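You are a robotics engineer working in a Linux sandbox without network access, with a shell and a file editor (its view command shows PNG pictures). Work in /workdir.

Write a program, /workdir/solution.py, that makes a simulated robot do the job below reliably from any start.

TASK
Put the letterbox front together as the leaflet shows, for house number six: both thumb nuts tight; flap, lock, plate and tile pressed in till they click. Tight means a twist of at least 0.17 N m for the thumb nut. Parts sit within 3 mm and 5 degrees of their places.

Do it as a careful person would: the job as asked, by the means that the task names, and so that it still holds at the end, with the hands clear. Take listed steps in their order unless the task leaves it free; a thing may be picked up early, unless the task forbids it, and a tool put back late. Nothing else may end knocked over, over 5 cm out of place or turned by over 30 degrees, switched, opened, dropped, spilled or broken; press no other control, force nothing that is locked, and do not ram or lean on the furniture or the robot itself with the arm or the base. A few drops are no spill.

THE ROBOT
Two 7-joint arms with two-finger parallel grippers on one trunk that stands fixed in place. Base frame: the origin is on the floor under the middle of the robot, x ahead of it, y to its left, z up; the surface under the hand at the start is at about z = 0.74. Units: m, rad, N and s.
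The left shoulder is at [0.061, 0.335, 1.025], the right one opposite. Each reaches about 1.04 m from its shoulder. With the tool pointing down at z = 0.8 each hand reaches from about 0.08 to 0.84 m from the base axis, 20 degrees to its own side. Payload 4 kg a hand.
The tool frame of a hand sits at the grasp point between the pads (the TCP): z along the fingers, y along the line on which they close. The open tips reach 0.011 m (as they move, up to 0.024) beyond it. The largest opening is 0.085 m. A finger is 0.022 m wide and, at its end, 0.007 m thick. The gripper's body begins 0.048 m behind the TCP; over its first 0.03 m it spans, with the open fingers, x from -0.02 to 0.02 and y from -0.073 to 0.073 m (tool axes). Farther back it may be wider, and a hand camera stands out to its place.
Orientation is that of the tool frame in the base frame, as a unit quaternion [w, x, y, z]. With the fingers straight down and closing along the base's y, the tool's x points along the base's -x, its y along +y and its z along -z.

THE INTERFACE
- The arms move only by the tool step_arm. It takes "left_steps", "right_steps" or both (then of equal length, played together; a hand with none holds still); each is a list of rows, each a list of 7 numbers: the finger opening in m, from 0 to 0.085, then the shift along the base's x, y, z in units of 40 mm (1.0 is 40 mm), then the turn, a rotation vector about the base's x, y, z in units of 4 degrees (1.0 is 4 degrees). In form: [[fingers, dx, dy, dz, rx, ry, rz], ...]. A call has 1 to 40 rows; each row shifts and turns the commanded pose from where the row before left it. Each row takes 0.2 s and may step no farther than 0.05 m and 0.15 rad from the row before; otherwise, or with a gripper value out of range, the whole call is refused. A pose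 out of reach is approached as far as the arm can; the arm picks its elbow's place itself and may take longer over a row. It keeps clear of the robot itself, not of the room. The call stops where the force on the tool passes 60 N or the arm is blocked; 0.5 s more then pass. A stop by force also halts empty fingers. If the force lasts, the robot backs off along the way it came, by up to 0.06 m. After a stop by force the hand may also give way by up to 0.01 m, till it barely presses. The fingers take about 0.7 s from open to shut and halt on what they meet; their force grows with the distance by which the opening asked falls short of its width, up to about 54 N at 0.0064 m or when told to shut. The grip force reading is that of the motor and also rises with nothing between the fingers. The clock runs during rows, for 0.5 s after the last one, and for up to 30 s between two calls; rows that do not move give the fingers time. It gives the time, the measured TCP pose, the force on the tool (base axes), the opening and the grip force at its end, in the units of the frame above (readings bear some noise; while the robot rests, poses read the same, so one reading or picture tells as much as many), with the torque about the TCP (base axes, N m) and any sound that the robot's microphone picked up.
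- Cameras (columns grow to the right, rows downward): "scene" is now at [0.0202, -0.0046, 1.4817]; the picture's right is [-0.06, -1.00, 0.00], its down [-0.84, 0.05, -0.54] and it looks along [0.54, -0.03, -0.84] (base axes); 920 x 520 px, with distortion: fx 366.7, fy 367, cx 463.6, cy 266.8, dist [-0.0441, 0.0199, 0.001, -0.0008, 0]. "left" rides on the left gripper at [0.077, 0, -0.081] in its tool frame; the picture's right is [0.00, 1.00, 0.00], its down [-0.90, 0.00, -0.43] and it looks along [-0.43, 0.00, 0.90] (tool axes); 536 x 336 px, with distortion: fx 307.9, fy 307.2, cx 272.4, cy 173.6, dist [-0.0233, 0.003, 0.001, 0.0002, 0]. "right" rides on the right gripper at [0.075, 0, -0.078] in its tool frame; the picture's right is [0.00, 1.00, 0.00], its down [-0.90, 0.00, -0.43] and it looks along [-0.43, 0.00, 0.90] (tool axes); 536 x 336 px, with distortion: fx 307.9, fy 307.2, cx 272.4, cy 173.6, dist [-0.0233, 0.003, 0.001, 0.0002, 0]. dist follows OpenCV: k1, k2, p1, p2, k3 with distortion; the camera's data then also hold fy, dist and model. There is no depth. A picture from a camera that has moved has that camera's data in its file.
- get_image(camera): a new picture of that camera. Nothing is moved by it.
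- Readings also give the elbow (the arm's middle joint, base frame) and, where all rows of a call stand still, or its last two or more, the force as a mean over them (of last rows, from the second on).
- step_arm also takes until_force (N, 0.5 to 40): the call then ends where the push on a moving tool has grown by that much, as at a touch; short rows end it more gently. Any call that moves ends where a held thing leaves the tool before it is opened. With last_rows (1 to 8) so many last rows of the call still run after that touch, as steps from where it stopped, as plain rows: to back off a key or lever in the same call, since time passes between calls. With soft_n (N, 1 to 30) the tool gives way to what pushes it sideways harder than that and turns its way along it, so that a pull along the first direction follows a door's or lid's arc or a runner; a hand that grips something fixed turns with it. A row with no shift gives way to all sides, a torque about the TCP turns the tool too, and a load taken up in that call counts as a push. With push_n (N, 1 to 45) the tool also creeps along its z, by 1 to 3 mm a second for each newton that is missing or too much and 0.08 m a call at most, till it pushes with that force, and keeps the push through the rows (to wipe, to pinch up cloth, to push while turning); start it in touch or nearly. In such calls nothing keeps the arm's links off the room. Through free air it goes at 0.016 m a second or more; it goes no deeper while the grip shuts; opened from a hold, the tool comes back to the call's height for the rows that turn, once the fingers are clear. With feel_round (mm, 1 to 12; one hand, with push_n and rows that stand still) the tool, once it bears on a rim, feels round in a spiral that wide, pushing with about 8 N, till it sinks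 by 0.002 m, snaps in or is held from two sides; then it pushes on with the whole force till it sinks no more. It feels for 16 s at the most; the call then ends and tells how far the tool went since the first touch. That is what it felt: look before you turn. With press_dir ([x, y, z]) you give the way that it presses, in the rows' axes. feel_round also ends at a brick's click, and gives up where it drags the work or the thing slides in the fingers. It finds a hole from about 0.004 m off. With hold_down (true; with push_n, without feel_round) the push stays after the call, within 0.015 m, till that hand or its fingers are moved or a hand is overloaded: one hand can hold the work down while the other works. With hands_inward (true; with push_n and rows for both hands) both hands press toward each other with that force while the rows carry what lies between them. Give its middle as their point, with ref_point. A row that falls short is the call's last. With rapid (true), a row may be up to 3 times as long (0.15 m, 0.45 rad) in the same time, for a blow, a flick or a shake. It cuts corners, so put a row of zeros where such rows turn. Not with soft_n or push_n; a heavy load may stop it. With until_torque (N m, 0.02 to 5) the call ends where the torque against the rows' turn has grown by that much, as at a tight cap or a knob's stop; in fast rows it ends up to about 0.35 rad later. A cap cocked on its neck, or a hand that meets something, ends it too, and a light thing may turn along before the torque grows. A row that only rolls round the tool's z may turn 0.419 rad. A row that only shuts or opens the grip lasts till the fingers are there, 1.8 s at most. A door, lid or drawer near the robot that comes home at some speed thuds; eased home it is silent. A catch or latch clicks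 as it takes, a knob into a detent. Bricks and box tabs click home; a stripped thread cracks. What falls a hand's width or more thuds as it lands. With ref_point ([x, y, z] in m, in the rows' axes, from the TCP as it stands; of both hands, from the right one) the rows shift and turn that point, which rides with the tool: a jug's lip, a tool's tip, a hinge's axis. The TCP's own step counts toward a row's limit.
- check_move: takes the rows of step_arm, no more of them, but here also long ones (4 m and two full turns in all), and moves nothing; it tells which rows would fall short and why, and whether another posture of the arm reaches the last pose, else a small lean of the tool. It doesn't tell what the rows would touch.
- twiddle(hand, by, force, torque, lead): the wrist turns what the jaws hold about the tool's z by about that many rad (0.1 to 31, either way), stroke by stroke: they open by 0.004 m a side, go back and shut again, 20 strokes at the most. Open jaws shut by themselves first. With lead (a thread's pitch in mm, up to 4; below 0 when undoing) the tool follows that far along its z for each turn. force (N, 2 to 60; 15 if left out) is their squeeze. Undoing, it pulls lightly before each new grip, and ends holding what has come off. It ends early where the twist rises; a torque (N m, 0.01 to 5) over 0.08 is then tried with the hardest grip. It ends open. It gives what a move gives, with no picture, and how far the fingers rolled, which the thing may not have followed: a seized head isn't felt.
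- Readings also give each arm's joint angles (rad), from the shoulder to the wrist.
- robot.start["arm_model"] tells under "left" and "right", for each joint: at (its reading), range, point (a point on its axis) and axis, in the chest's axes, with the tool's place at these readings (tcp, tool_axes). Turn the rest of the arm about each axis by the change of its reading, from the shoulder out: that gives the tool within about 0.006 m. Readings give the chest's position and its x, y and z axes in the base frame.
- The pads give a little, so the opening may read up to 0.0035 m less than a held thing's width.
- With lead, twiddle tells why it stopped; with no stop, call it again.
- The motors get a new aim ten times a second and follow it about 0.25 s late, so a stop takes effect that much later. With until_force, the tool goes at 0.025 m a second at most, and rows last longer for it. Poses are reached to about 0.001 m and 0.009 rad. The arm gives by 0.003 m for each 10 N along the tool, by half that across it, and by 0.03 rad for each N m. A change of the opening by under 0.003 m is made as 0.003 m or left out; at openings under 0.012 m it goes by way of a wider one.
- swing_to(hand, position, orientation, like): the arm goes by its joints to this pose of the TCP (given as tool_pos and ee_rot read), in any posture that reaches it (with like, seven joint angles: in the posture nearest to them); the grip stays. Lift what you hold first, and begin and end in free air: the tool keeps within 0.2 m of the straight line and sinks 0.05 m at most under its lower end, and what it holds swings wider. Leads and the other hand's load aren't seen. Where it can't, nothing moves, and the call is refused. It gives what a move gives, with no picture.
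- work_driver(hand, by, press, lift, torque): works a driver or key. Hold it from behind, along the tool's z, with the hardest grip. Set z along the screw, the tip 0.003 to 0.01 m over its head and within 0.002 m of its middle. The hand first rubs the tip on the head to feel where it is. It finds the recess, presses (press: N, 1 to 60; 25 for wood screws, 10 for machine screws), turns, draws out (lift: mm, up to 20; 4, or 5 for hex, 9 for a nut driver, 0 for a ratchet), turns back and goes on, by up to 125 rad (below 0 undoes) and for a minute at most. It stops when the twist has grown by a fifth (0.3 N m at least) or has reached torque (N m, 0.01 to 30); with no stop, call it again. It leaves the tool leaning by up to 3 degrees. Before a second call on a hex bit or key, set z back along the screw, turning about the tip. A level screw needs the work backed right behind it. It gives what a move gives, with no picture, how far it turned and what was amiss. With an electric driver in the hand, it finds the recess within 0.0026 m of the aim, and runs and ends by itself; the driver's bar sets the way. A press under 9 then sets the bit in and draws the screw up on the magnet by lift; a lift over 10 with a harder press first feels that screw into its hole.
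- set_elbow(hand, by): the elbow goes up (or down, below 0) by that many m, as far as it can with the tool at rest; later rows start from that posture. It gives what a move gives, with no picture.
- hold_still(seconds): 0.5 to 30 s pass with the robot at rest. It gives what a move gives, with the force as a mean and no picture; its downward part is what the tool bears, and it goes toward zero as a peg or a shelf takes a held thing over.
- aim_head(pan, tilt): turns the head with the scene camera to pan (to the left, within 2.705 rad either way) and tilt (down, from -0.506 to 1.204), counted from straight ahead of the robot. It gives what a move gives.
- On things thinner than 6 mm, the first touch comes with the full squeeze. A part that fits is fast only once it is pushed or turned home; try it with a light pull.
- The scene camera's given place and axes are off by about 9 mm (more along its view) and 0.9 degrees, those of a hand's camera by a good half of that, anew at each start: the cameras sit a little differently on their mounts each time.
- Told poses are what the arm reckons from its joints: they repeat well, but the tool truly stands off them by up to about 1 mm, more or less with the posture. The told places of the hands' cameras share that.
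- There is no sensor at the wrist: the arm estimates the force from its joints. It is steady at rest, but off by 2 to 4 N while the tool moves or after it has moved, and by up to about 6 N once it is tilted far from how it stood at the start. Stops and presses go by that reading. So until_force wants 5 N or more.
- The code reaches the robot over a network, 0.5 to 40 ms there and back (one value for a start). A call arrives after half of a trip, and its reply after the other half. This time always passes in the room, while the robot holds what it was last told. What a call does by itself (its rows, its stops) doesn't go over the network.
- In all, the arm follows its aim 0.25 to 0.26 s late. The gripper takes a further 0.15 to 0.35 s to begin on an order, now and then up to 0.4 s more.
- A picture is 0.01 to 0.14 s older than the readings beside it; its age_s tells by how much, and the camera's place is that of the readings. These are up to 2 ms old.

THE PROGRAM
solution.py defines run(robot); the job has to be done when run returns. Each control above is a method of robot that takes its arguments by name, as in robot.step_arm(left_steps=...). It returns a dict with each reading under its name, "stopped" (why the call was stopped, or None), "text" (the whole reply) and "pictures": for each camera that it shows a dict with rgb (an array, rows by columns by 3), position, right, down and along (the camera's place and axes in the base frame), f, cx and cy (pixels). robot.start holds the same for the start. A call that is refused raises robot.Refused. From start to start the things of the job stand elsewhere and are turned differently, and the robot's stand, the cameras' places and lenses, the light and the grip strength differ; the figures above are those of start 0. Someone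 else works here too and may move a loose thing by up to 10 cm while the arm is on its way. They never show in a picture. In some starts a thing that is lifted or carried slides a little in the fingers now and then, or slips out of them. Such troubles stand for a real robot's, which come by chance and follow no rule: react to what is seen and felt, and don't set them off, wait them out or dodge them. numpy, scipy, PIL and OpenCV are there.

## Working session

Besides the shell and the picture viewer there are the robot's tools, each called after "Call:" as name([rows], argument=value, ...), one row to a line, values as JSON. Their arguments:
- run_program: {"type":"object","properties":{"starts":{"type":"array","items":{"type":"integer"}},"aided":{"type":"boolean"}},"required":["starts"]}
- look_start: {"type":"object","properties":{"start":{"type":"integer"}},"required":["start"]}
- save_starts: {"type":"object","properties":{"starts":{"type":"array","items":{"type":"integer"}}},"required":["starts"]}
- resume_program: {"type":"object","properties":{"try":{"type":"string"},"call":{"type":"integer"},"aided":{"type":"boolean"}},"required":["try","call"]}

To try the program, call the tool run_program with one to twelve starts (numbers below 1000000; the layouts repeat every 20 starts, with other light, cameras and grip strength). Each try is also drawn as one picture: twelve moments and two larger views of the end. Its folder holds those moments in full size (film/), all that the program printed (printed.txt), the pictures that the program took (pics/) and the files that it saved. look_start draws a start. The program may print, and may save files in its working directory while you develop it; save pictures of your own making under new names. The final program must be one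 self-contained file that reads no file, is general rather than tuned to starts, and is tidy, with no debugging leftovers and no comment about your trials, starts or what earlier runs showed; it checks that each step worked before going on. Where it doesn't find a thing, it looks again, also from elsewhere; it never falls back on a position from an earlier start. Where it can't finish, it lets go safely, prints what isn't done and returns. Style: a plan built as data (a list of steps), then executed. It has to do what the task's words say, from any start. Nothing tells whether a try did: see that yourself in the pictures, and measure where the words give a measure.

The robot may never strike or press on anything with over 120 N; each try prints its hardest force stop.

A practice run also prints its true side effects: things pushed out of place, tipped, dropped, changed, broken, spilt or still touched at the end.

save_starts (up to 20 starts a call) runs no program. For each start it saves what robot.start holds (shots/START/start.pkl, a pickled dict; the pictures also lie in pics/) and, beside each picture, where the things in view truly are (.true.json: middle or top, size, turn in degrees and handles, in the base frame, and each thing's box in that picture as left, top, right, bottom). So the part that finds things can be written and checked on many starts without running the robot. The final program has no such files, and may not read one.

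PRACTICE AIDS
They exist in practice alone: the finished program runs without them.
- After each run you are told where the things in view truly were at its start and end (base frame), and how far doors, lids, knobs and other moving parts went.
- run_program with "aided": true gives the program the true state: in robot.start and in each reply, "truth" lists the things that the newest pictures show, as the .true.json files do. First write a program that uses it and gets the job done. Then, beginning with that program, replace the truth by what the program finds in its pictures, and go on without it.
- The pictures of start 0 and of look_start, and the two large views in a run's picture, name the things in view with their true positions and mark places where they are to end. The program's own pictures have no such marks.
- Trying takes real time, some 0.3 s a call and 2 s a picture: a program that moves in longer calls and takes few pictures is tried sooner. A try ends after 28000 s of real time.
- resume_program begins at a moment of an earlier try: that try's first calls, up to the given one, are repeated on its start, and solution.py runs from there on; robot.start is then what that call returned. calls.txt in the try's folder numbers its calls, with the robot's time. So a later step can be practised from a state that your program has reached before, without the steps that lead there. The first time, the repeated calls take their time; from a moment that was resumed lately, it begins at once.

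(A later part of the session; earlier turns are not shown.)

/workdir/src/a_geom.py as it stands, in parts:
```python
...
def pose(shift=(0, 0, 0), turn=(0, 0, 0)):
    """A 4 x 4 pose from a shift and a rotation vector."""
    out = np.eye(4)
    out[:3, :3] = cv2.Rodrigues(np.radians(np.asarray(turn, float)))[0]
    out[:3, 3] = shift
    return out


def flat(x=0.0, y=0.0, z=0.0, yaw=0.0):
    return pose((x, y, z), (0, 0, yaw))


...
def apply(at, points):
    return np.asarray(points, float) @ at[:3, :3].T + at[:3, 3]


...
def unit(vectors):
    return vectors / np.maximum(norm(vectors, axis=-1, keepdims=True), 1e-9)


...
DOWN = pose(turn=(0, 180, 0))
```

```bash
cd /workdir && cat src/h_job.py
```

```text
# ---------------------------------------------------------------- the job

IN_HAND = (3, 0.3, 3, 0.2, 6, 0.3)      # the pads let a part slide along them and tip, hardly more


class Job(Bench):

    def seat_of(self, step):
        return self.place_of(step.base) @ step.seat

    # ---- taking and leaving

    def carries(self, step, thing):
        """The ways to take a thing to its seat: cost, arm, the tool's poses on the way, the grip, the spin."""
        part, tree, seat = PARTS[step.kind], self.obstacles(thing), self.seat_of(step)
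        options = []
        for arm, (grip, cost) in itertools.product(self.arms, grips(thing)):
            pick = thing.at @ grip
            cost += self.effort(tree, arm, pick, part.width + 14)
            for spin in part.spins:
                put = seat @ flat(z=part.sunk, yaw=spin) @ inv(thing.own) @ pick
                extra = abs(arm.winding(put) - arm.winding(pick)) / 200 + (step.kind == "lock" and spin % 180 > 0)
                options.append((cost + extra + self.effort(tree, arm, put, part.width + 8), arm,
                                [raised(pick, 30), pick, raised(put, 45), put], grip, spin))
        return options

    def take(self, thing, grip):
        arm, part = self.arm, PARTS[thing.kind]
        arm.opening = min(85.0, part.width + 14)
        self.travel(raised(thing.at @ grip, 28))
        before = thing.at
        self.sight(arm.look(), thing, 8, 4)
        if thing.kind == "nut":
            thing.at = flat(*thing.at[:3, 3], yaw_of(before))
        goal = thing.at @ grip
        arm.go(raised(goal, 22))
        if arm.lower(goal):
            raise Failed(f"the fingers met something over the {thing.kind}")
        arm.settle(goal)
        arm.grip(0)
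        if abs(arm.width - part.width) > 2:
            raise Failed(f"the fingers did not close on the {thing.kind}")
        view = arm.look()
        view = view.by_hue() if thing.shape.bodies else view
        at, share = refine(view, thing.shape, thing.at, LYING)
        note("gripped", thing.kind, at, share, "offset", inv(view.tool @ inv(grip)) @ at)
        seen, share = refine(view, thing.shape, at, IN_HAND)
        note("gripped free", inv(at) @ seen, share)
        self.loose.remove(thing)
        arm.load = Thing(thing.kind, inv(view.tool) @ at, thing.lying)
        self.origin, self.seen = at, inv(view.tool) @ seen
        arm.lift(30)

    def check_load(self):
        """Looks at what the hand holds, and follows it if it has slid."""
        arm, load = self.arm, self.arm.load
        if abs(arm.width - PARTS[load.kind].width) > 3:
            arm.load = None
            raise Failed(f"the {load.kind} slipped out of the fingers")
        view = arm.look()
        at, share = refine(view.by_hue() if load.shape.bodies else view, load.shape, view.tool @ self.seen, IN_HAND)
        seen = inv(view.tool) @ at
        note("held", load.kind, inv(self.seen) @ seen, share)
        return view

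    def release(self):
        arm = self.arm
        arm.grip(PARTS[arm.load.kind].width + 8)
        arm.load = None
        arm.lift(45)

    def put_back(self):
        """Lays what the hand holds down where it was taken from."""
        arm, load = self.arm, self.arm.load
        goal = self.origin @ inv(load.at)
        self.travel(raised(goal, 30))
        arm.lower(raised(goal, -2))
        self.loose.append(Thing(load.kind, arm.tool @ load.at, load.lying))
        self.release()

    # ---- fitting

    def measure_base(self, view, step):
        """Takes the frame's place anew from what the picture shows of the part that is to carry a step's part."""
        name = "panel" if "panel" in self.fitted else "frame"
        load = self.arm.load
        others = [(load.shape, view.tool @ load.at)] if load else []
        others += [(thing.shape, self.place_of(key)) for key, thing in self.fitted.items() if key != name]
        known = self.place_of(name)
        at, share = locate(view, SHAPES[name], known, LYING, 5, 1, others=others)
        note("base", name, at, share)
        if share < 0.4:
            raise Failed("the frame is not where it was")
        self.frame = flat(*at[:2, 3], known[2, 3], yaw_of(at)) @ inv(known) @ self.frame

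    def height(self, step):
        """How high the held part stands over its seat."""
        return (inv(self.seat_of(step)) @ self.arm.tool @ self.arm.load.own)[2, 3]

    def land(self, step, spin):
        """Brings the held part down into its hole, and tells whether it went in."""
        arm, part = self.arm, PARTS[step.kind]

        def over(height):
            return self.seat_of(step) @ flat(z=height, yaw=spin) @ inv(arm.load.own)

        for height in (TABLE + 85 - self.seat_of(step)[2, 3], part.rim + 9):
            self.travel(over(height))
            self.measure_base(self.check_load(), step)
        arm.settle(over(part.rim + 6), np.ptp(cloud(SHAPES[step.kind])[:, 0]) / 2)
        arm.lower(raised(arm.tool, -part.rim - 10))
        note("landed", self.height(step), inv(self.seat_of(step)) @ arm.tool @ arm.load.own)
        if self.height(step) > part.sunk:
            arm.play([arm.row()] * 3, push_n=12, feel_round=3, press_dir=[0, 0, -1])
            arm.aim = None
            note("felt", self.height(step), inv(self.seat_of(step)) @ arm.tool @ arm.load.own)
        return self.height(step) < part.sunk + 0.7

    def push(self, clicks):
        """Pushes down harder and harder till a click is heard, eases off, and tells whether it was."""
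        arm, touch = self.arm, self.arm.tool
        idle = arm.reading("ft_force")[2]
        for depth in np.arange(4, 28, 2.5):
            if self.link.clicks > clicks or arm.reading("ft_force")[2] > 48 or arm.move(raised(touch, -depth)):
                break
        note("pushed", idle, arm.reading("ft_force"), arm.tool[2, 3] - touch[2, 3], self.link.clicks - clicks)
        arm.move(flat(z=arm.tool[2, 3] - touch[2, 3]) @ touch)
        return self.link.clicks > clicks

    def put(self, step):
        """Fetches a step's part and leaves it in its hole."""
        if step.name in self.fitted:
            return
        thing = self.inspect(step.kind)
        choice = self.choose(self.carries(step, thing), limit=25)
        if not choice:
            raise Failed(f"no hand can take the {step.kind} to its place")
        _, arm, _, grip, spin = choice
        self.work_with(arm)
        self.take(thing, grip)
        self.clicks = self.link.clicks
        for _ in range(3):
            if self.land(step, spin):
                break
            arm.lift(15)
        else:
            raise Failed(f"the {step.kind} does not go in")
        if PARTS[step.kind].top and not thing.lying:
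            self.push(self.clicks)
        self.fitted[step.name] = Thing(step.kind, inv(self.frame) @ self.seat_of(step))
        if step.kind != "nut":
            self.release()

    def tighten(self, step):
        arm = self.arm
        arm.load = None
        for _ in range(4):
            reply = arm.use("twiddle", by=20.0, force=20, torque=0.28, lead=1.0)
            note("twiddled", reply["text"].splitlines()[-3:], arm.tool[2, 3] - self.seat_of(step)[2, 3])
            if "twist" in reply["text"]:
                break
        arm.opening = arm.width
        arm.lift(45)

    def turn_keyway(self, step):
        """Turns the lock, which stands in its hole, till its keyway runs as in the leaflet."""
        part = PARTS["lock"]
        for _ in range(3):
            lock = raised(self.seat_of(step), 11)
            view = self.vantage(lock, 80, ANY_WAY, [self.arm])
            self.measure_base(view, step)
            lock = raised(self.seat_of(step), 11)
            error, depth = keyway(view, lock)
            note("keyway", error, depth)
            if abs(error) < 2.5:
                return
            arm, tree = self.arm, self.obstacles()
            options = []
            for yaw in ANY_WAY:
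                poses = [lock @ pinch(part.tips, part.width, yaw + turn) for turn in (error, 0)]
                options.append((sum(self.effort(tree, arm, at, 34) for at in poses), arm, poses))
            start, end = self.choose(options)[2]
            arm.opening = part.width + 12
            self.travel(raised(start, 25))
            arm.lower(start)
            arm.settle(start)
            arm.grip(part.width - 2)
            arm.go(end)
            arm.grip(part.width + 12)
            arm.lift(40)

    def press(self, step):
        """Presses a part in with the shut fingers, unless it has clicked already."""
        if self.link.clicks > self.clicks:
            return
        arm, tree, part = self.arm, self.obstacles(), PARTS[step.kind]
        top = self.seat_of(step) @ flat(z=part.top)
        poses = [arm.eased(top @ pinch((0, 0, 0), 0, yaw), top[:3, 3]) for yaw in ANY_WAY]
        goal = min(poses, key=lambda at: self.effort(tree, arm, at, 0) + apart(at, arm.tool)[1] / 180)
        arm.opening = 0.0
        self.travel(raised(goal, part.sunk + 12))
        arm.settle(raised(goal, part.sunk + 8))
        arm.lower(raised(goal, -4))
        clicked = self.push(self.clicks)
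        arm.lift(40)
        if not clicked:
            raise Failed(f"the {step.kind} did not click")

    def confirm(self, step):
        """Looks whether a step's part sits in its place."""
        seat = self.seat_of(step)
        view = self.vantage(seat, 110, (0, 180) if step.kind in ("flap", "hatch", "panel") else ANY_WAY, [self.arm])
        thing = self.fitted[step.name]
        others = [(other.shape, self.place_of(key)) for key, other in self.fitted.items() if other is not thing]
        at, share = locate(view.by_hue() if thing.shape.bodies else view, thing.shape, seat, LYING, 4, 0, others=others)
        note("confirm", step.name, inv(seat) @ at, share, contrast(view, step.kind, at) if PARTS[step.kind].marks is not None else None)
        if step.kind == "panel":
            thing.at = inv(self.frame) @ flat(*at[:2, 3], seat[2, 3], yaw_of(at))


@dataclass
class Step:
    name: str
    kind: str
    base: str           # what carries it
    seat: np.ndarray    # its pose on that
    actions: tuple


LAY = Job.put, Job.confirm
CLICK = Job.put, Job.press, Job.confirm
SCREW = Job.put, Job.tighten, Job.confirm
PLAN = [
    Step("flap", "flap", "frame", flat(0, 58, 26), CLICK),
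    Step("hatch", "hatch", "frame", flat(0, -22, 26), LAY),
    Step("panel", "panel", "hatch", flat(0, -12, 9), LAY),
    Step("left nut", "nut", "panel", flat(-86, 0, 8), SCREW),
    Step("right nut", "nut", "panel", flat(86, 0, 8), SCREW),
    Step("lock", "lock", "panel", flat(3, -8, -8.3), (Job.put, Job.turn_keyway, Job.press, Job.confirm)),
    Step("plate", "plate", "panel", flat(-41, 8, 5), CLICK),
    Step("tile", "tile", "panel", flat(46, 0, 5), CLICK),
]
TRIES = 3


def carry_out(job, step):
    """Does a step, looking over the table anew after each mishap. Gives the reason if it cannot."""
    reason = None
    for _ in range(TRIES):
        try:
            if reason or job.frame is None:
                job.survey([other.kind for other in PLAN if other.name not in job.fitted])
            for action in step.actions:
                action(job, step)
            return None
        except Failed as failure:
            reason = str(failure)
            note("FAILED", step.name, reason)
            if job.arm and job.arm.load:
                job.put_back()
    return reason


def run(robot):
    job = Job(robot)
    job.clear_view()
    for index, step in enumerate(PLAN):
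        note("STEP", step.name)
        reason = carry_out(job, step)
        if reason:
            print(f"Not done: {', '.join(rest.name for rest in PLAN[index:])} ({reason}).")
            break
    job.park()
```

```bash
cd /workdir && ls runs/016_start20 runs/016_start20/film | head -80; grep "^#" runs/016_start20/log.txt | head -120; cat work/dev.py work/pv.py work/data.py
```

```text
runs/016_start20:
calls.txt
film
film.png
log.txt
p006.pkl
p008.pkl
p010.pkl
p012.pkl
p014.pkl
p018.pkl
p020.pkl
p022.pkl
p024.pkl
p027.pkl
p030.pkl
p033.pkl
p040.pkl
p043.pkl
p045.pkl
p064.pkl
p067.pkl
p070.pkl
p075.pkl
p078.pkl
p080.pkl
p088.pkl
p090.pkl
p098.pkl
p100.pkl
p114.pkl
p117.pkl
p122.pkl
p125.pkl
p132.pkl
p135.pkl
p137.pkl
p147.pkl
p150.pkl
p153.pkl
p157.pkl
p160.pkl
p162.pkl
p170.pkl
p172.pkl
p180.pkl
p182.pkl
p196.pkl
p199.pkl
p204.pkl
p207.pkl
p212.pkl
p215.pkl
p217.pkl
p226.pkl
p231.pkl
p234.pkl
p241.pkl
p244.pkl
p246.pkl
p256.pkl
p259.pkl
p262.pkl
p267.pkl
p270.pkl
p272.pkl
p282.pkl
p285.pkl
p290.pkl
p297.pkl
p300.pkl
p302.pkl
p311.pkl
p322.pkl
p336.pkl
pics
printed.txt
solution.py

runs/016_start20/film:
# STEP flap
# spot hatch [595.0 300.0 740.0 0.0 0.0 105.0] 0.96
# spot panel [394.0 255.0 740.0 0.0 0.0 65.0] 0.93
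# spot flap [340.0 -36.0 740.0 0.0 0.0 100.0] 0.99
# spot plate [706.0 -243.0 740.0 0.0 0.0 140.0] 0.78
# spot tile [496.0 -222.0 740.0 0.0 0.0 140.0] 0.98
# spot nut [415.0 -252.0 740.0 0.0 0.0 -0.0] 0.97
# spot nut [424.0 -177.0 740.0 0.0 0.0 -0.0] 0.96
# spot lock [313.0 -237.0 740.0 0.0 0.0 55.0] 1.00
# calib [531.1 -20.2 739.7 -0.1 -0.4 -93.4] 1.00
# calib [531.2 -19.7 740.1 0.0 -0.4 -93.4] 1.00
# calib [538.8 -22.9 739.3 0.4 0.2 -93.5] 0.94
# calib [538.3 -22.6 739.9 -0.0 0.1 -93.4] 1.00
# fix [-1.3 -3.4 -1.7] [-0.1 -0.2 -0.0] [534.8 -21.3 740.0 0.0 0.0 -93.5] 0.43
# calib [532.7 -21.1 739.1 -0.2 0.5 -93.2] 1.00
# calib [533.3 -22.2 739.4 -0.0 0.4 -93.2] 0.99
# calib [535.4 -16.9 738.9 0.5 -0.4 -93.2] 0.98
# calib [535.8 -18.3 739.1 0.3 -0.5 -93.5] 1.00
# fix [-1.7 -2.8 -1.9] [-0.2 0.4 0.3] [534.2 -19.7 740.0 0.0 0.0 -93.4] 0.41
# chose left 1.59 [(-83, 632)]
# frame [534.2 -19.3 739.7 0.0 -0.0 -93.3] 1.00
# chose left 1.51 [(-25, 539)]
# sight flap [344.3 -44.0 740.1 0.0 -0.0 98.1] 0.93 24
# chose left 8.07 [(-29, 481), (-29, 477), (-59, 654), (-59, 646)]
# sight flap [344.2 -44.3 740.1 0.0 -0.0 98.2] 0.88 8
# gripped flap [344.8 -43.7 740.2 0.0 0.0 97.9] 0.90 offset [-0.4 0.9 -0.2 0.1 0.1 0.1]
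# gripped free [-0.2 -0.0 0.1 0.1 0.6 0.0] 0.94
# held flap [-0.3 -0.0 0.3 0.0 -0.2 -0.0] 0.90
# base frame [534.3 -17.7 740.0 0.0 -0.0 -93.4] 1.00
# held flap [-0.6 0.0 0.1 0.0 0.3 0.1] 0.91
# base frame [534.2 -17.7 740.2 0.0 -0.0 -93.3] 0.95
# landed 7.43 [-0.7 -0.1 7.4 -0.2 -0.2 -179.9]
# felt 1.13 [1.4 -0.2 1.1 -0.1 0.0 -179.9]
# pushed 1.20 [-9.3 7.9 30.4] -1.20 1
# chose left 1.70 [(-57, 677)]
# confirm flap [-0.4 0.7 0.0 0.0 -0.0 -0.0] 0.60 None
# STEP hatch
# chose left 1.49 [(-67, 586)]
# sight hatch [601.9 294.4 739.9 -0.0 -0.0 104.8] 0.88 24
# contrast -0.95
# sight hatch [601.9 294.5 740.0 0.0 0.0 -75.2] 1.00 2
# chose left 6.25 [(-72, 589), (-72, 585), (-58, 621), (-58, 613)]
# sight hatch [600.7 294.5 739.6 0.0 0.0 -75.2] 1.00 8
# gripped hatch [600.2 294.4 739.7 0.0 0.0 -75.0] 0.99 offset [0.7 -1.6 -0.7 -0.1 -0.1 0.3]
# gripped free [-0.0 -0.0 -0.0 -0.1 -0.0 0.0] 1.00
# held hatch [-0.0 -0.0 -0.2 -0.0 -0.1 -0.0] 0.99
# base frame [534.4 -19.3 740.0 -0.0 0.0 -93.2] 1.00
# held hatch [-0.1 -0.0 -0.3 -0.0 -0.2 -0.0] 1.00
# base frame [534.0 -21.9 740.0 -0.0 -0.0 -93.2] 0.91
# landed 7.75 [-0.4 0.8 7.8 -0.1 0.0 -0.1]
# felt 4.93 [1.0 -1.4 4.9 -1.6 -1.1 0.2]
# held hatch [-0.1 0.0 -0.9 -0.0 -1.1 -0.1] 0.96
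# base frame [534.0 -21.9 739.9 -0.0 0.0 -93.2] 1.00
# held hatch [-0.1 0.0 -0.9 -0.0 -1.2 -0.1] 0.97
# base frame [534.0 -23.1 739.9 -0.0 -0.0 -93.2] 0.90
# landed 8.19 [0.4 -0.3 8.2 0.0 -0.0 -0.1]
# felt 4.94 [-0.7 -1.1 4.9 -1.3 -1.1 -0.0]
# held hatch [-0.0 0.0 -0.8 -0.0 -1.1 -0.1] 0.97
# base frame [534.3 -23.2 739.9 -0.0 0.0 -93.2] 1.00
# held hatch [-0.1 0.0 -0.8 -0.0 -1.2 -0.1] 1.00
# base frame [534.2 -20.6 740.0 -0.0 -0.0 -93.3] 0.88
# landed 8.09 [-0.0 0.4 8.1 0.4 0.5 -0.4]
# felt 3.65 [1.1 -9.2 3.6 -0.1 -2.4 -1.5]
# FAILED hatch the hatch does not go in
# spot hatch [595.0 300.0 740.0 0.0 0.0 105.0] 0.96
# spot panel [394.0 255.0 740.0 0.0 0.0 65.0] 0.94
# spot plate [706.0 -243.0 740.0 0.0 0.0 140.0] 0.78
# spot tile [496.0 -222.0 740.0 0.0 0.0 140.0] 0.98
# spot nut [424.0 -177.0 740.0 0.0 0.0 -0.0] 0.97
# spot nut [415.0 -252.0 740.0 0.0 0.0 -0.0] 0.96
# spot lock [313.0 -237.0 740.0 0.0 0.0 55.0] 1.00
# chose right 1.76 [(-67, 616)]
# frame [528.4 -17.7 740.0 0.0 -0.0 -94.9] 1.00
# chose left 1.87 [(106, 561)]
# sight hatch [602.6 294.9 740.5 -0.0 0.0 104.9] 0.88 24
# contrast -0.78
# sight hatch [602.6 294.9 740.7 -0.0 -0.0 -75.1] 1.00 2
# chose left 6.23 [(-72, 590), (-72, 586), (-59, 617), (-59, 609)]
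# sight hatch [602.4 295.3 740.7 -0.0 -0.0 -75.1] 0.89 8
# gripped hatch [602.9 295.3 740.5 0.0 -0.0 -75.6] 0.80 offset [1.4 -0.9 0.1 -0.2 0.2 -0.3]
# gripped free [-0.3 -0.1 -0.2 -0.0 0.5 0.1] 0.91
# held hatch [-0.1 -0.1 -0.3 -0.0 -0.1 0.1] 0.97
# base frame [528.3 -13.1 739.9 -0.0 0.0 -94.7] 1.00
# held hatch [-0.3 -0.2 -0.4 0.0 -0.2 0.1] 1.00
# base frame [527.9 -16.9 740.0 -0.0 -0.0 -94.7] 0.87
# landed 8.33 [0.2 0.5 8.3 0.0 0.1 0.1]
# felt 1.12 [-1.2 -1.9 1.1 -1.0 -0.4 -0.3]
# chose left 1.53 [(-54, 608)]
# confirm hatch [-2.4 -0.4 0.1 0.0 0.0 0.0] 0.78 1.69
# STEP panel
# chose left 1.11 [(-94, 396)]
# sight panel [401.6 253.9 752.1 0.0 -0.0 63.1] 0.58 24
# contrast -1.65
# sight panel [401.6 253.9 752.1 0.0 0.0 -116.9] 0.96 2
# chose left 7.30 [(-103, 361), (-103, 355), (-56, 571), (-56, 562)]
# sight panel [401.6 253.9 752.4 0.0 0.0 -116.8] 0.92 8
# gripped panel [401.2 253.9 752.6 0.0 0.0 -116.8] 0.88 offset [0.7 -0.8 0.0 0.1 0.1 -0.1]
# gripped free [0.1 -0.0 0.2 0.0 0.2 0.0] 0.86
# held panel [0.1 -0.0 0.1 -0.0 -0.0 0.1] 0.72
# base frame [527.4 -12.4 740.0 -0.0 0.0 -94.6] 1.00
# held panel [0.0 0.0 -0.1 0.0 -0.2 0.1] 0.82
# base frame [527.3 -8.4 740.2 -0.0 -0.0 -94.5] 0.91
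# landed 17.32 [0.8 -0.2 17.3 0.2 0.4 -0.1]
# felt 15.92 [2.7 -0.2 15.9 0.3 0.2 -0.1]
# held panel [-0.1 0.1 1.1 0.0 -0.6 0.3] 0.76
# base frame [528.0 -8.5 740.0 -0.0 0.0 -94.6] 1.00
# held panel [-0.0 0.0 1.4 0.0 -0.3 0.4] 0.84
# base frame [527.9 -5.9 740.1 -0.0 -0.0 -94.5] 0.91
# landed 16.13 [-0.4 0.2 16.1 -0.1 -0.0 0.2]
# felt 14.43 [2.7 -0.1 14.4 0.2 -0.5 1.1]
# held panel [-0.2 0.0 2.5 0.0 0.5 0.3] 0.74
# base frame [528.0 -3.0 739.9 -0.0 0.0 -94.6] 1.00
# held panel [-0.4 -0.1 2.5 0.0 1.0 0.2] 0.70
# base frame [528.0 -6.9 739.9 -0.0 -0.0 -94.5] 0.91
# landed 14.83 [0.3 0.3 14.8 0.0 -0.0 -0.1]
# felt 13.12 [1.9 1.5 13.1 0.2 0.3 -0.1]
# FAILED panel the panel does not go in
# spot panel [394.0 255.0 740.0 0.0 0.0 65.0] 0.91
# spot plate [706.0 -243.0 740.0 0.0 0.0 140.0] 0.79
# spot tile [496.0 -222.0 740.0 0.0 0.0 140.0] 0.98
import sys,pickle,glob,os
def note(*a): pass
for f in sorted(glob.glob('/workdir/src/[a-x]_*.py')): exec(compile(open(f).read(),f,'exec'))
np.set_printoptions(suppress=True,precision=2,linewidth=200)
def show(at): return np.r_[at[:3,3],turn_of(inv(flat(yaw=yaw_of(at)))@at)[:2],yaw_of(at)].round(2)
def load(run,n,fix=None,hand=None):
    if isinstance(n,int): n='p%03d'%n
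    d=pickle.load(open(glob.glob(f'/workdir/runs/{run}*/{n}.pkl')[0],'rb'))
    if fix is None: fix=d.get('fix')
    v=View(d['pic'],np.eye(4) if fix is None else fix); v.last=d['last']; v.truth=d.get('truth'); v.state=d.get('state')
    hand=hand or d.get('hand'); v.hand=hand
    if hand in HANDS:
        q=v.last[hand+'_ee_rot']; T=np.eye(4); T[:3,:3]=Rotation.from_quat(q[1:]+q[:1]).as_matrix(); T[:3,3]=np.array(v.last[hand+'_tool_pos'])*1000
        v.tool=T; v.fingers=[(finger_shape(v.last[hand+'_width']*1000),T)]
    return v
def draw(v,items,z=2,crop=None,others=()):
    im=cv2.resize((255*(np.clip(v.rgb[:,:,::-1],0,255)/255.)**.7).astype(np.uint8),None,fx=z,fy=z,interpolation=cv2.INTER_CUBIC)
    for k,(s,at) in enumerate(items):
        s=SHAPES[s] if isinstance(s,str) else s
        P=outline(v,s,at,others)
        for p in v.project(apply(at,P[:,:3])): cv2.circle(im,tuple(int(k) for k in np.round((p+.5)*z-.5)),1,[(0,0,255),(0,255,0),(255,0,0),(0,255,255)][k%4],-1)
    if crop is not None:
        c,r=crop; u=np.round(v.project(np.array(c,float))*z).astype(int); R=int(r*z)
        im=np.pad(im,((R,R),(R,R),(0,0)))[max(u[1],0):max(u[1],0)+2*R,max(u[0],0):max(u[0],0)+2*R]
    return im
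def sheet(ims,cols,name='a'):
    h=max(i.shape[0] for i in ims); w=max(i.shape[1] for i in ims)
    ims=[np.pad(i,((0,h-i.shape[0]),(0,w-i.shape[1]),(0,0))) for i in ims]
    while len(ims)%cols: ims.append(0*ims[0])
    cv2.imwrite(f'/workdir/work/{name}.png',np.vstack([np.hstack(ims[i:i+cols]) for i in range(0,len(ims),cols)]))
exec(open('/workdir/work/dev.py').read())
run=sys.argv[1]; z=float(sys.argv[2]); cols=int(sys.argv[3]); ims=[]
for n in sys.argv[4:]:
    v=load(run,int(n)); items=[]
    if os.environ.get('O') and v.state and v.hand in HANDS:
        s=v.state
        if s['load']: items.append((s['load'][0],v.tool@s['load'][1]))
        items.append(('panel',s['frame']@s['fitted']['panel'][1]) if 'panel' in s['fitted'] else ('frame',s['frame']))
    im=draw(v,items,z=z); cv2.putText(im,n,(5,20),0,.7,(0,0,255),2); ims.append(im)
sheet(ims,cols)
exec(open('/workdir/work/dev.py').read())
import json
NAMES={'letterbox frame':'frame','letterbox hatch':'hatch','face panel':'panel','slot flap':'flap','thumb nut':'nut','lock barrel':'lock','mail plate':'plate','number tile':'tile','letterbox leaflet':'leaflet'}
def truth_of(t):
    out={}
    for x in t:
        if x['name'] in NAMES:
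            n=NAMES[x['name']]; out.setdefault(n,[]).append(flat(x['centre'][0]*1000,x['centre'][1]*1000,752 if n=='panel' else 740,x['yaw']))
    return out
def scenes(which='all'):
    out=[]
    if which!='shots':
        for n in range(20,30):
            v=load(f'015_start{n}','p005'); out.append((n,v,truth_of(v.truth)))
    if which!='parked':
        for n in range(20):
            s=pickle.load(open(f'/workdir/shots/{n}/start.pkl','rb')); t=json.load(open(glob.glob(f'/workdir/shots/{n}/pics/*scene*.true.json')[0]))
            t=t if isinstance(t,list) else t.get('things',t)
            out.append((n,View(s['pictures']['scene']),truth_of(t)))
    return out
```

View /workdir/start0/pics/000_scene.png

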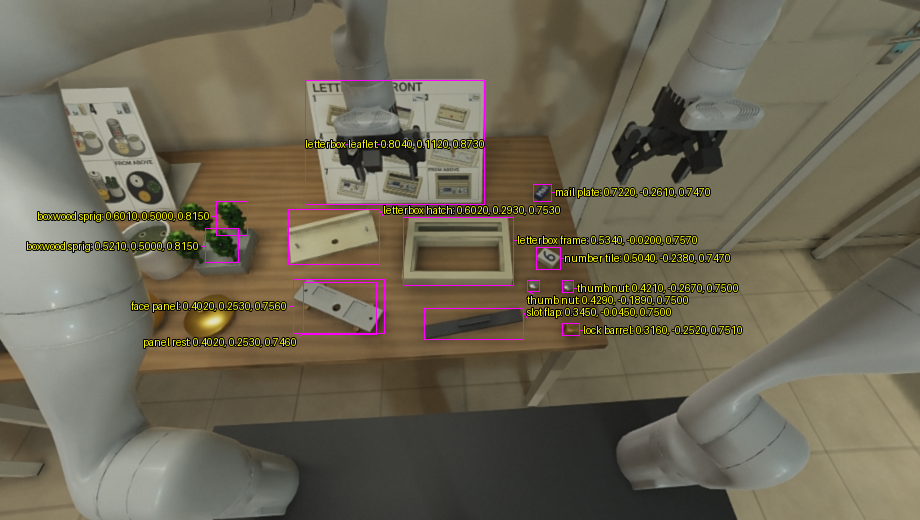

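```bash
cd /workdir && O=1 python3 work/pv.py 016 1 3 43 45 78 80 160 162 215 217 300 302 311 336; grep "^#" runs/016_start20/log.txt | tail -n +120
```

```text
# spot tile [496.0 -222.0 740.0 0.0 0.0 140.0] 0.98
# spot nut [424.0 -177.0 740.0 0.0 0.0 -0.0] 0.97
# spot nut [415.0 -252.0 740.0 0.0 0.0 -0.0] 0.96
# spot lock [313.0 -237.0 740.0 0.0 0.0 65.0] 1.00
# chose right 1.76 [(-68, 613)]
# frame [527.8 -17.1 740.0 -0.0 -0.0 -94.7] 0.95
# chose left 1.26 [(74, 408)]
# sight panel [399.0 252.4 752.2 0.0 0.0 63.7] 0.56 24
# contrast -1.16
# sight panel [399.0 252.4 752.4 0.0 -0.0 -116.3] 0.95 2
# chose left 7.28 [(-103, 359), (-103, 353), (-56, 571), (-56, 562)]
# sight panel [399.3 252.9 752.5 0.0 -0.0 -116.3] 0.91 8
# gripped panel [399.2 253.8 752.5 0.0 -0.0 -116.2] 0.90 offset [-0.4 -0.8 0.5 0.1 0.0 0.3]
# gripped free [-0.1 -0.0 0.0 0.0 0.2 -0.0] 0.90
# held panel [0.1 -0.1 0.5 0.0 0.3 0.1] 0.76
# base frame [526.9 -18.8 740.1 -0.0 -0.0 -94.6] 0.99
# held panel [0.1 0.0 0.1 0.0 -0.1 0.0] 0.86
# base frame [527.2 -14.8 740.2 -0.0 -0.0 -94.5] 0.90
# landed 1.59 [-0.0 -0.7 1.6 -0.0 -0.1 0.0]
# chose left 1.51 [(-53, 599)]
# confirm panel [-1.4 0.4 0.3 0.0 0.0 -0.1] 0.92 1.59
# STEP left nut
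# chose right 1.34 [(-77, 435)]
# sight nut [428.9 -190.4 740.0 0.0 0.0 0.0] 0.98 24
# chose right 4.67 [(-81, 403), (-81, 398), (-78, 618), (-78, 609)]
# sight nut [429.1 -190.1 740.0 -0.0 0.0 0.1] 0.77 8
# gripped nut [428.9 -190.3 740.0 0.0 0.0 0.0] 0.63 offset [0.5 -0.1 0.2 0.1 -0.1 -0.1]
# gripped free [-0.3 -0.0 0.1 0.0 1.3 -0.0] 0.69
# held nut [0.7 0.0 0.6 -0.0 1.5 -0.0] 0.39
# base panel [493.4 -13.7 775.2 -0.0 0.0 -94.9] 0.71
# held nut [0.1 0.0 -0.1 0.0 0.9 -0.0] 0.33
# base panel [492.8 -13.6 775.0 -0.0 -0.0 -94.8] 0.54
# landed 7.15 [-0.0 0.5 7.2 -0.3 -0.1 120.0]
# twiddled ['head pan, tilt: [-0.002, 0.948]', 'fingers rolled: 14.486', 'strokes: 6'] 31.40
# twiddled ['head pan, tilt: [-0.002, 0.948]', 'fingers rolled: 12.566', 'strokes: 5'] 29.90
# twiddled ['fingers rolled: 10.996', 'strokes: 6', 'stopped: the twist at the wrist rose to the torque asked for'] 28.30
# chose right 1.62 [(-45, 647)]
# confirm left nut [-0.7 -4.6 0.0 0.0 0.0 0.0] 0.44 None
# STEP right nut
# chose right 1.08 [(-38, 426)]
# sight nut [420.9 -268.3 740.0 0.0 0.0 -0.0] 0.98 24
# chose right 4.23 [(-41, 375), (-41, 369), (-34, 507), (-34, 496)]
# sight nut [420.5 -268.2 740.0 0.0 0.0 -0.0] 0.77 8
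# gripped nut [420.1 -269.1 740.0 0.0 0.0 -0.0] 0.53 offset [-0.3 0.2 0.1 0.2 0.0 0.1]
# gripped free [0.0 -0.0 0.3 0.0 1.3 0.0] 0.82
# held nut [0.0 0.0 -0.2 -0.0 0.1 0.0] 0.49
# base panel [492.1 -13.5 775.1 -0.0 -0.0 -94.4] 0.71
# held nut [-0.5 -0.0 -0.6 0.0 -0.1 0.0] 0.26
# base panel [492.0 -13.6 775.0 0.0 -0.0 -94.1] 0.67
# landed 7.23 [-0.2 -0.2 7.2 0.0 -0.1 119.8]
# twiddled ['head pan, tilt: [-0.002, 0.948]', 'fingers rolled: 15.533', 'strokes: 6'] 31.30
# twiddled ['head pan, tilt: [-0.002, 0.948]', 'fingers rolled: 12.566', 'strokes: 5'] 30.20
# twiddled ['fingers rolled: 9.652', 'strokes: 6', 'stopped: the twist at the wrist rose to the torque asked for'] 30.10
# chose right 1.37 [(-60, 533)]
# confirm right nut [1.5 1.0 -0.0 -0.0 -0.0 0.0] 0.48 None
# STEP lock
# chose right 0.83 [(-67, 325)]
# sight lock [316.4 -252.4 740.0 -0.0 -0.0 -92.3] 0.65 24
# chose left 4.04 [(-27, 437), (-27, 439), (-54, 674), (-54, 669)]
# sight lock [314.9 -250.6 740.0 -0.0 0.0 -92.6] 0.62 8
# gripped lock [313.9 -250.6 740.0 -0.0 0.0 -92.9] 0.63 offset [0.9 -1.3 0.8 -0.1 0.1 -0.1]
# gripped free [-0.4 0.0 1.6 -0.0 3.0 -0.0] 0.74
# held lock [0.8 -0.0 -1.6 0.0 -0.4 0.0] 0.69
# base panel [492.2 -12.3 775.2 0.0 0.0 -94.3] 0.88
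# held lock [0.3 -0.1 -0.8 0.0 2.2 0.0] 0.63
# base panel [492.3 -12.0 775.2 0.0 -0.0 -94.4] 0.69
# landed 7.34 [0.1 0.5 7.3 -0.1 0.1 -0.4]
# chose left 1.47 [(-52, 587)]
# base panel [491.9 -12.0 775.0 0.0 -0.0 -94.3] 0.86
# keyway -14.00 0.46
# chose left 8.63 [(-39, 558), (-25, 558)]
# chose left 1.50 [(-23, 597)]
# base panel [491.4 -12.3 775.2 -0.0 0.0 -94.3] 0.73
# keyway 1.00 0.35
# pushed 0.10 [-1.8 0.8 11.4] -4.60 1
# chose left 1.51 [(-23, 602)]
# confirm lock [-2.2 0.4 0.0 0.0 -0.0 -0.0] 0.86 None
# STEP plate
# chose right 1.96 [(-74, 686)]
# FAILED plate swing_to was refused: it found no way there; nothing moved
# FAILED plate swing_to was refused: it found no way there; nothing moved
# FAILED plate swing_to was refused: it found no way there; nothing moved
```

View /workdir/work/a.png

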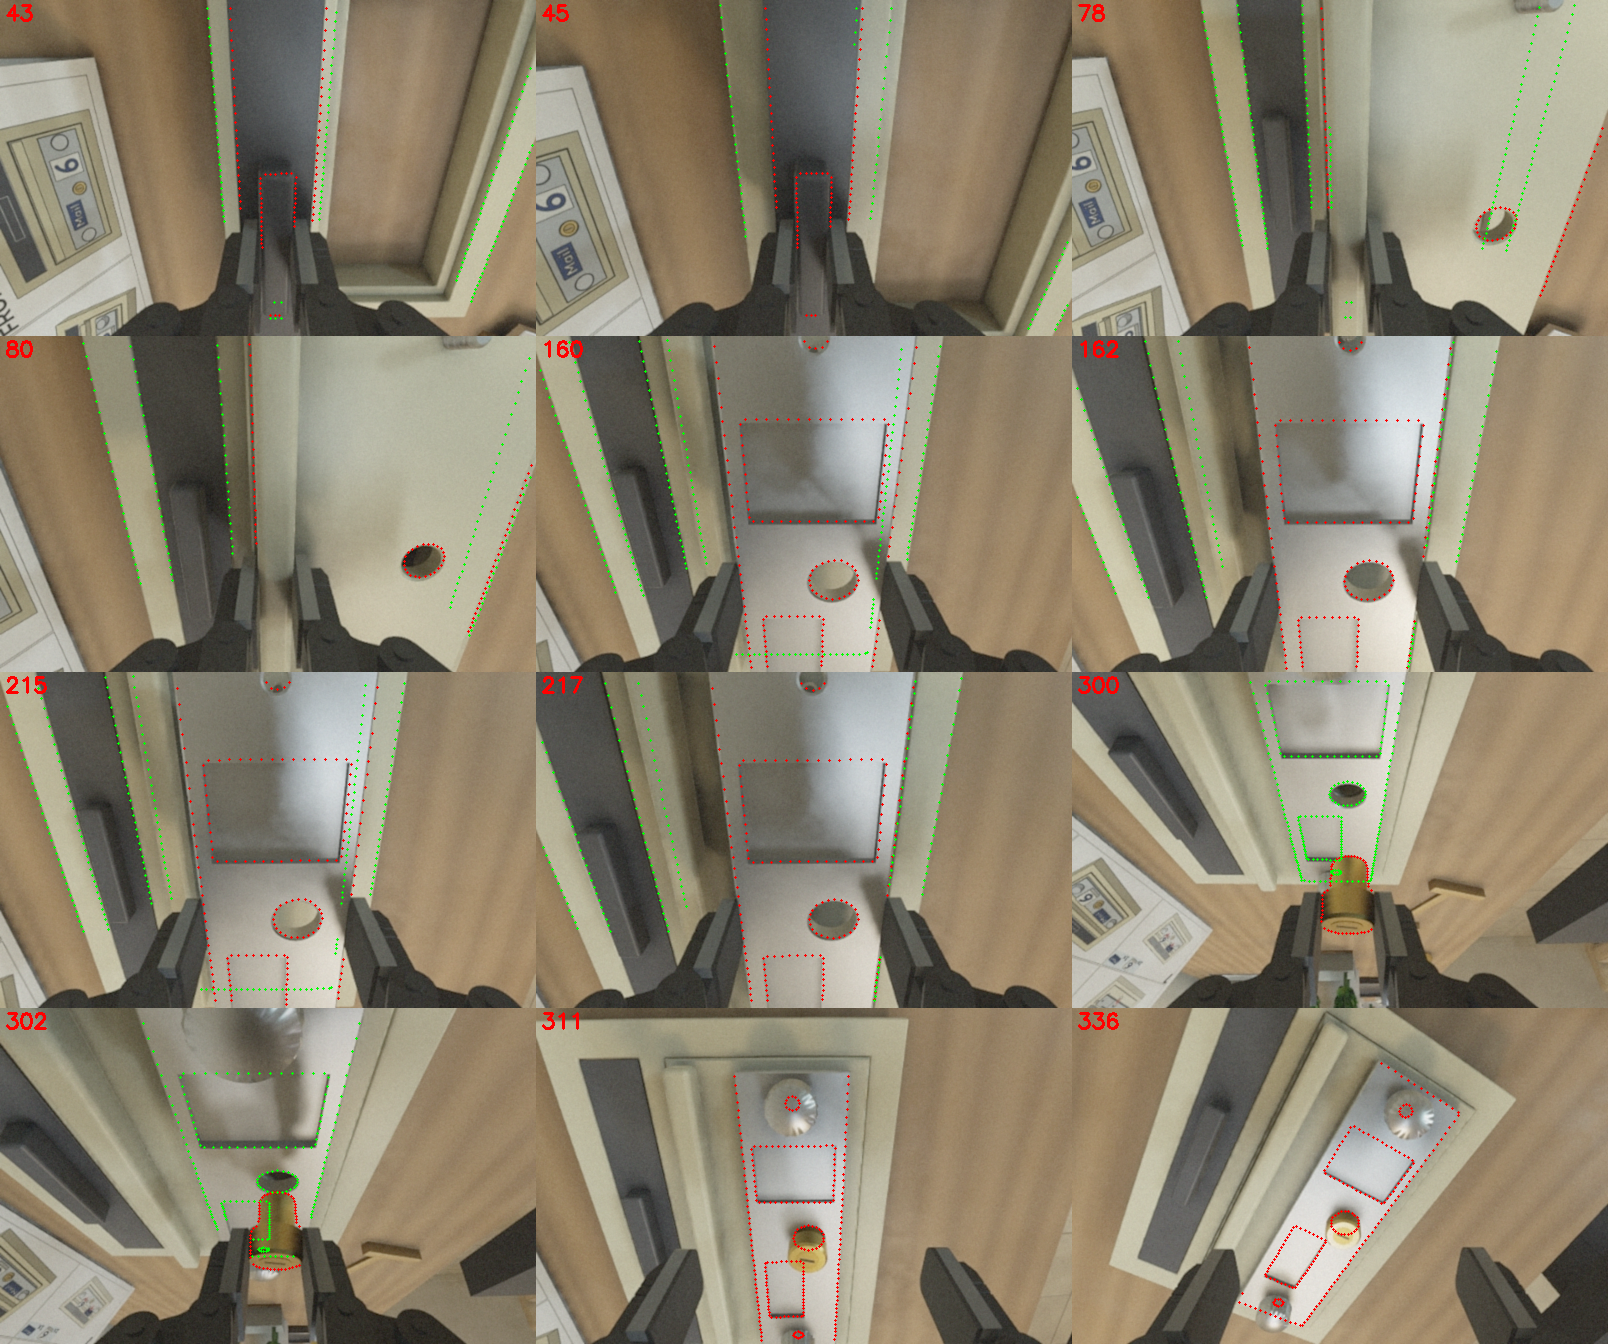

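```bash
cd /workdir && cat > work/t11.py <<'EOF'
exec(open('/workdir/work/dev.py').read())
import re
for l in open(glob.glob(f'/workdir/runs/{sys.argv[1]}*/log.txt')[0]):
    m=re.match(r'\s+\[(\d+)\] ([\d.]+) (\w+) ([lr]) (\{.*\})? ?\[([^\]]*)\] F .* j \[([^\]]*)\]',l)
    if not m: continue
    p=np.array(m[6].split(),float); j=np.array(m[7].split(),float)
    at=flat(*p[:3],p[5])@pose(turn=(p[3],p[4],0))@DOWN
    sh=np.array([61,335 if m[4]=='l' else -335,1025])
    way=apply(at,(0,0,-309))-sh; r=norm(way)
    dip=np.arccos(np.clip((314**2+r*r-421**2)/(2*314*r),-1,1))-np.arcsin(way[2]/r)
    bend=np.degrees(np.arctan2(-at[2,2],unit(way[:2])@at[:2,2])-dip)
    if int(m[1])%3==0 or 283<int(m[1])<312: print(m[1],m[4],p.round(0),'stretch %d bend %d'%(r,bend),'j',np.degrees(j).round(0))
EOF
python3 work/t11.py 016 | awk 'NR%2==0 || $1>283'
```

```text
9 r [545. -41. 845.  -0.   0. 125.] stretch 580 bend 57 j [  11.   52.  -34.   74.   29.   63. -103.]
21 l [516. -42. 846.   0.   0.  53.] stretch 605 bend 61 j [ 11.  63. -69.  69.  57.  80.  52.]
39 l [345. -44. 773.  -0.  -0.  98.] stretch 477 bend 36 j [ 23.  57. -52.  97.  57.  52. -17.]
48 l [593. -21. 813.  -0.  -0.  87.] stretch 646 bend 64 j [ 11.  69. -57.  57.  52.  74.  34.]
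54 l [593. -23. 799.  -0.  -0.  87.] stretch 645 bend 63 j [ 11.  69. -57.  57.  52.  74.  34.]
60 l [592. -22. 798.  -0.  -0.  87.] stretch 644 bend 63 j [ 11.  69. -57.  57.  52.  74.  34.]
66 l [616. 255. 890.   0.  -0. 105.] stretch 589 bend 64 j [-17.  57. -57.  74.  46.  74.  34.]
72 l [641. 305. 774.  -0.  -0. 105.] stretch 584 bend 51 j [-23.  63. -52.  74.  52.  69.  40.]
84 l [556. -22. 808.   0.  -0.  86.] stretch 618 bend 60 j [ 11.  63. -57.  63.  52.  74.  29.]
93 l [556. -24. 815.   0.   0.  86.] stretch 619 bend 60 j [ 11.  63. -57.  63.  52.  74.  29.]
99 l [555. -24. 818.   0.  -0.  87.] stretch 619 bend 61 j [ 11.  63. -52.  63.  46.  74.  29.]
105 l [547. -22. 804.   0.   2.  85.] stretch 603 bend 56 j [ 11.  63. -52.  69.  46.  69.  29.]
111 l [ 299.  480. 1080.   -0.    0.  -90.] stretch 459 bend 79 j [-57.  -6. -23. 103.  -0.  80. -57.]
126 l [643. 306. 796.  -0.   0. 105.] stretch 586 bend 53 j [-23.  63. -57.  74.  52.  69.  40.]
138 l [549. -16. 816.   0.   0.  85.] stretch 609 bend 59 j [ 11.  63. -57.  69.  52.  74.  29.]
144 l [548. -15. 846.   1.   0.  85.] stretch 615 bend 63 j [ 11.  63. -57.  69.  46.  74.  29.]
159 l [495. -15. 845.  -0.   0.  85.] stretch 571 bend 56 j [ 11.  57. -57.  80.  52.  69.  23.]
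168 l [492.  -8. 822.   0.  -0.  85.] stretch 561 bend 53 j [ 11.  57. -52.  80.  46.  69.  23.]
174 l [494.  -3. 818.   0.  -0.  85.] stretch 560 bend 52 j [ 11.  57. -52.  80.  46.  63.  23.]
183 l [494.  -2. 818.   0.  -0.  85.] stretch 559 bend 52 j [ 11.  57. -52.  80.  46.  63.  23.]
189 l [399. 253. 799.   1.   0.  64.] stretch 362 bend 27 j [-23.  46. -52. 120.  52.  46.  52.]
195 r [ 300. -480. 1080.    0.   -0.   90.] stretch 459 bend 79 j [-52.  -6. -17. 103.  -0.  80. -57.]
201 r [ 300. -480. 1081.   -0.   -0.   90.] stretch 459 bend 79 j [-52.  -6. -17. 103.  -0.  80. -57.]
213 l [399. 252. 803.   0.   0.  64.] stretch 358 bend 26 j [-29.  52. -69. 120.  63.  57.  40.]
219 l [494. -13. 819.   0.  -0.  85.] stretch 566 bend 53 j [ 11.  63. -63.  80.  52.  69.  17.]
225 l [490. -48. 885.   0.   0.  85.] stretch 599 bend 64 j [ 17.  57. -63.  69.  52.  80.  23.]
237 r [ 429. -190.  766.    0.    0.  120.] stretch 398 bend 25 j [   6.   40.  -23.  115.   29.   29. -109.]
243 r [500.  75. 851.  -0.   0. 145.] stretch 614 bend 63 j [ 29.  52. -34.  69.  29.  69. -97.]
252 r [500.  72. 811.   0.  -0. 178.] stretch 607 bend 58 j [ 46.  52.   0.  69.  -0.  57. -46.]
258 r [ 456. -281.  864.   -0.    0.  150.] stretch 424 bend 42 j [ 11.  29.  11. 109.  -6.  46. -29.]
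264 r [ 421. -267.  766.    0.    0.  150.] stretch 369 bend 22 j [ 11.  34.   6. 120. -11.  23. -29.]
276 r [487. -99. 814.  -0.  -0.   6.] stretch 496 bend 43 j [  57.   46.   46.   97.  -40.   52. -166.]
284 r [ 344. -277.  865.   -0.   -0.  125.] stretch 324 bend 34 j [ 29.  17.  17. 132.  -6.  34. -57.]
287 r [ 300. -480. 1080.    0.   -0.   90.] stretch 460 bend 80 j [ 11.  -6.  34. 103.   6.  80. -63.]
288 r [ 300. -480. 1080.   -0.   -0.   90.] stretch 459 bend 79 j [-46.  -6. -11. 103.  -0.  80. -57.]
289 l [ 318. -229.  793.    0.   45.   88.] stretch 436 bend -15 j [ 23.  63. -52. 109. 143.  11. -86.]
291 l [ 316. -230.  790.    0.   45.   87.] stretch 436 bend -15 j [ 23.  63. -52. 109. 143.  11. -86.]
292 l [ 316. -229.  766.    0.   45.   87.] stretch 437 bend -18 j [ 17.  69. -52. 109. 149.  17. -86.]
293 l [ 316. -228.  767.    0.   45.   87.] stretch 437 bend -18 j [ 17.  69. -52. 109. 149.  17. -86.]
294 l [ 316. -229.  767.    0.   45.   87.] stretch 437 bend -18 j [ 17.  69. -52. 109. 149.  17. -86.]
295 l [ 315. -229.  766.    0.   45.   87.] stretch 436 bend -18 j [ 17.  69. -52. 109. 149.  17. -86.]
296 l [ 315. -229.  766.    0.   45.   87.] stretch 436 bend -18 j [ 17.  69. -52. 109. 149.  17. -86.]
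298 l [ 316. -228.  796.    0.   45.   87.] stretch 435 bend -14 j [ 23.  63. -52. 109. 143.  11. -86.]
299 l [483. -27. 865.  -0. -32.  86.] stretch 671 bend 95 j [  69.   69.   52.   52.  160.  -92. -120.]
301 l [485. -24. 832.  -0. -32.  86.] stretch 668 bend 91 j [  69.   69.   52.   52.  160.  -92. -115.]
303 l [485. -24. 830.  -0. -32.  86.] stretch 668 bend 91 j [  69.   69.   52.   52.  160.  -92. -115.]
304 l [484. -24. 830.  -0. -32.  85.] stretch 667 bend 91 j [  69.   69.   57.   52.  155.  -92. -115.]
305 l [484. -24. 829.  -0. -32.  85.] stretch 666 bend 91 j [  69.   69.   57.   52.  155.  -92. -115.]
306 l [485. -24. 814.  -0. -32.  85.] stretch 666 bend 89 j [  69.   69.   57.   52.  155.  -92. -115.]
307 l [485. -24. 814.  -0. -32.  85.] stretch 665 bend 89 j [  69.   69.   57.   52.  155.  -92. -115.]
308 l [484. -24. 860.  -1. -32.  85.] stretch 669 bend 94 j [  69.   69.   57.   52.  155.  -92. -115.]
310 l [481. -49. 858.   0.  -0.  86.] stretch 590 bend 61 j [ 69.  52.  52.  74. 138. -69. -97.]
315 l [484. -14. 820.   0.   0. 101.] stretch 558 bend 52 j [  63.   52.   52.   86.  138.  -63. -109.]
318 l [484. -14. 821.  -0.  -0. 116.] stretch 557 bend 52 j [  69.   57.   57.   86.  132.  -63. -120.]
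321 l [499. -46. 857.  -0.  -0. 116.] stretch 596 bend 61 j [  69.   57.   57.   74.  138.  -74. -126.]
324 l [483. -15. 843.   0.  -0. 116.] stretch 563 bend 55 j [  69.   52.   57.   80.  132.  -69. -120.]
327 l [484. -15. 825.   0.   0. 116.] stretch 558 bend 52 j [  69.   52.   57.   86.  132.  -69. -120.]
330 l [484. -15. 824.   0.   0. 116.] stretch 557 bend 52 j [  69.   52.   57.   86.  132.  -63. -120.]
333 l [484. -14. 861.   0.   0. 116.] stretch 566 bend 57 j [  69.   52.   57.   80.  138.  -69. -120.]
342 l [ 300.  479. 1080.    0.   -0.  -90.] stretch 458 bend 79 j [  34.   46.  126.  103.  143. -103. -178.]
```

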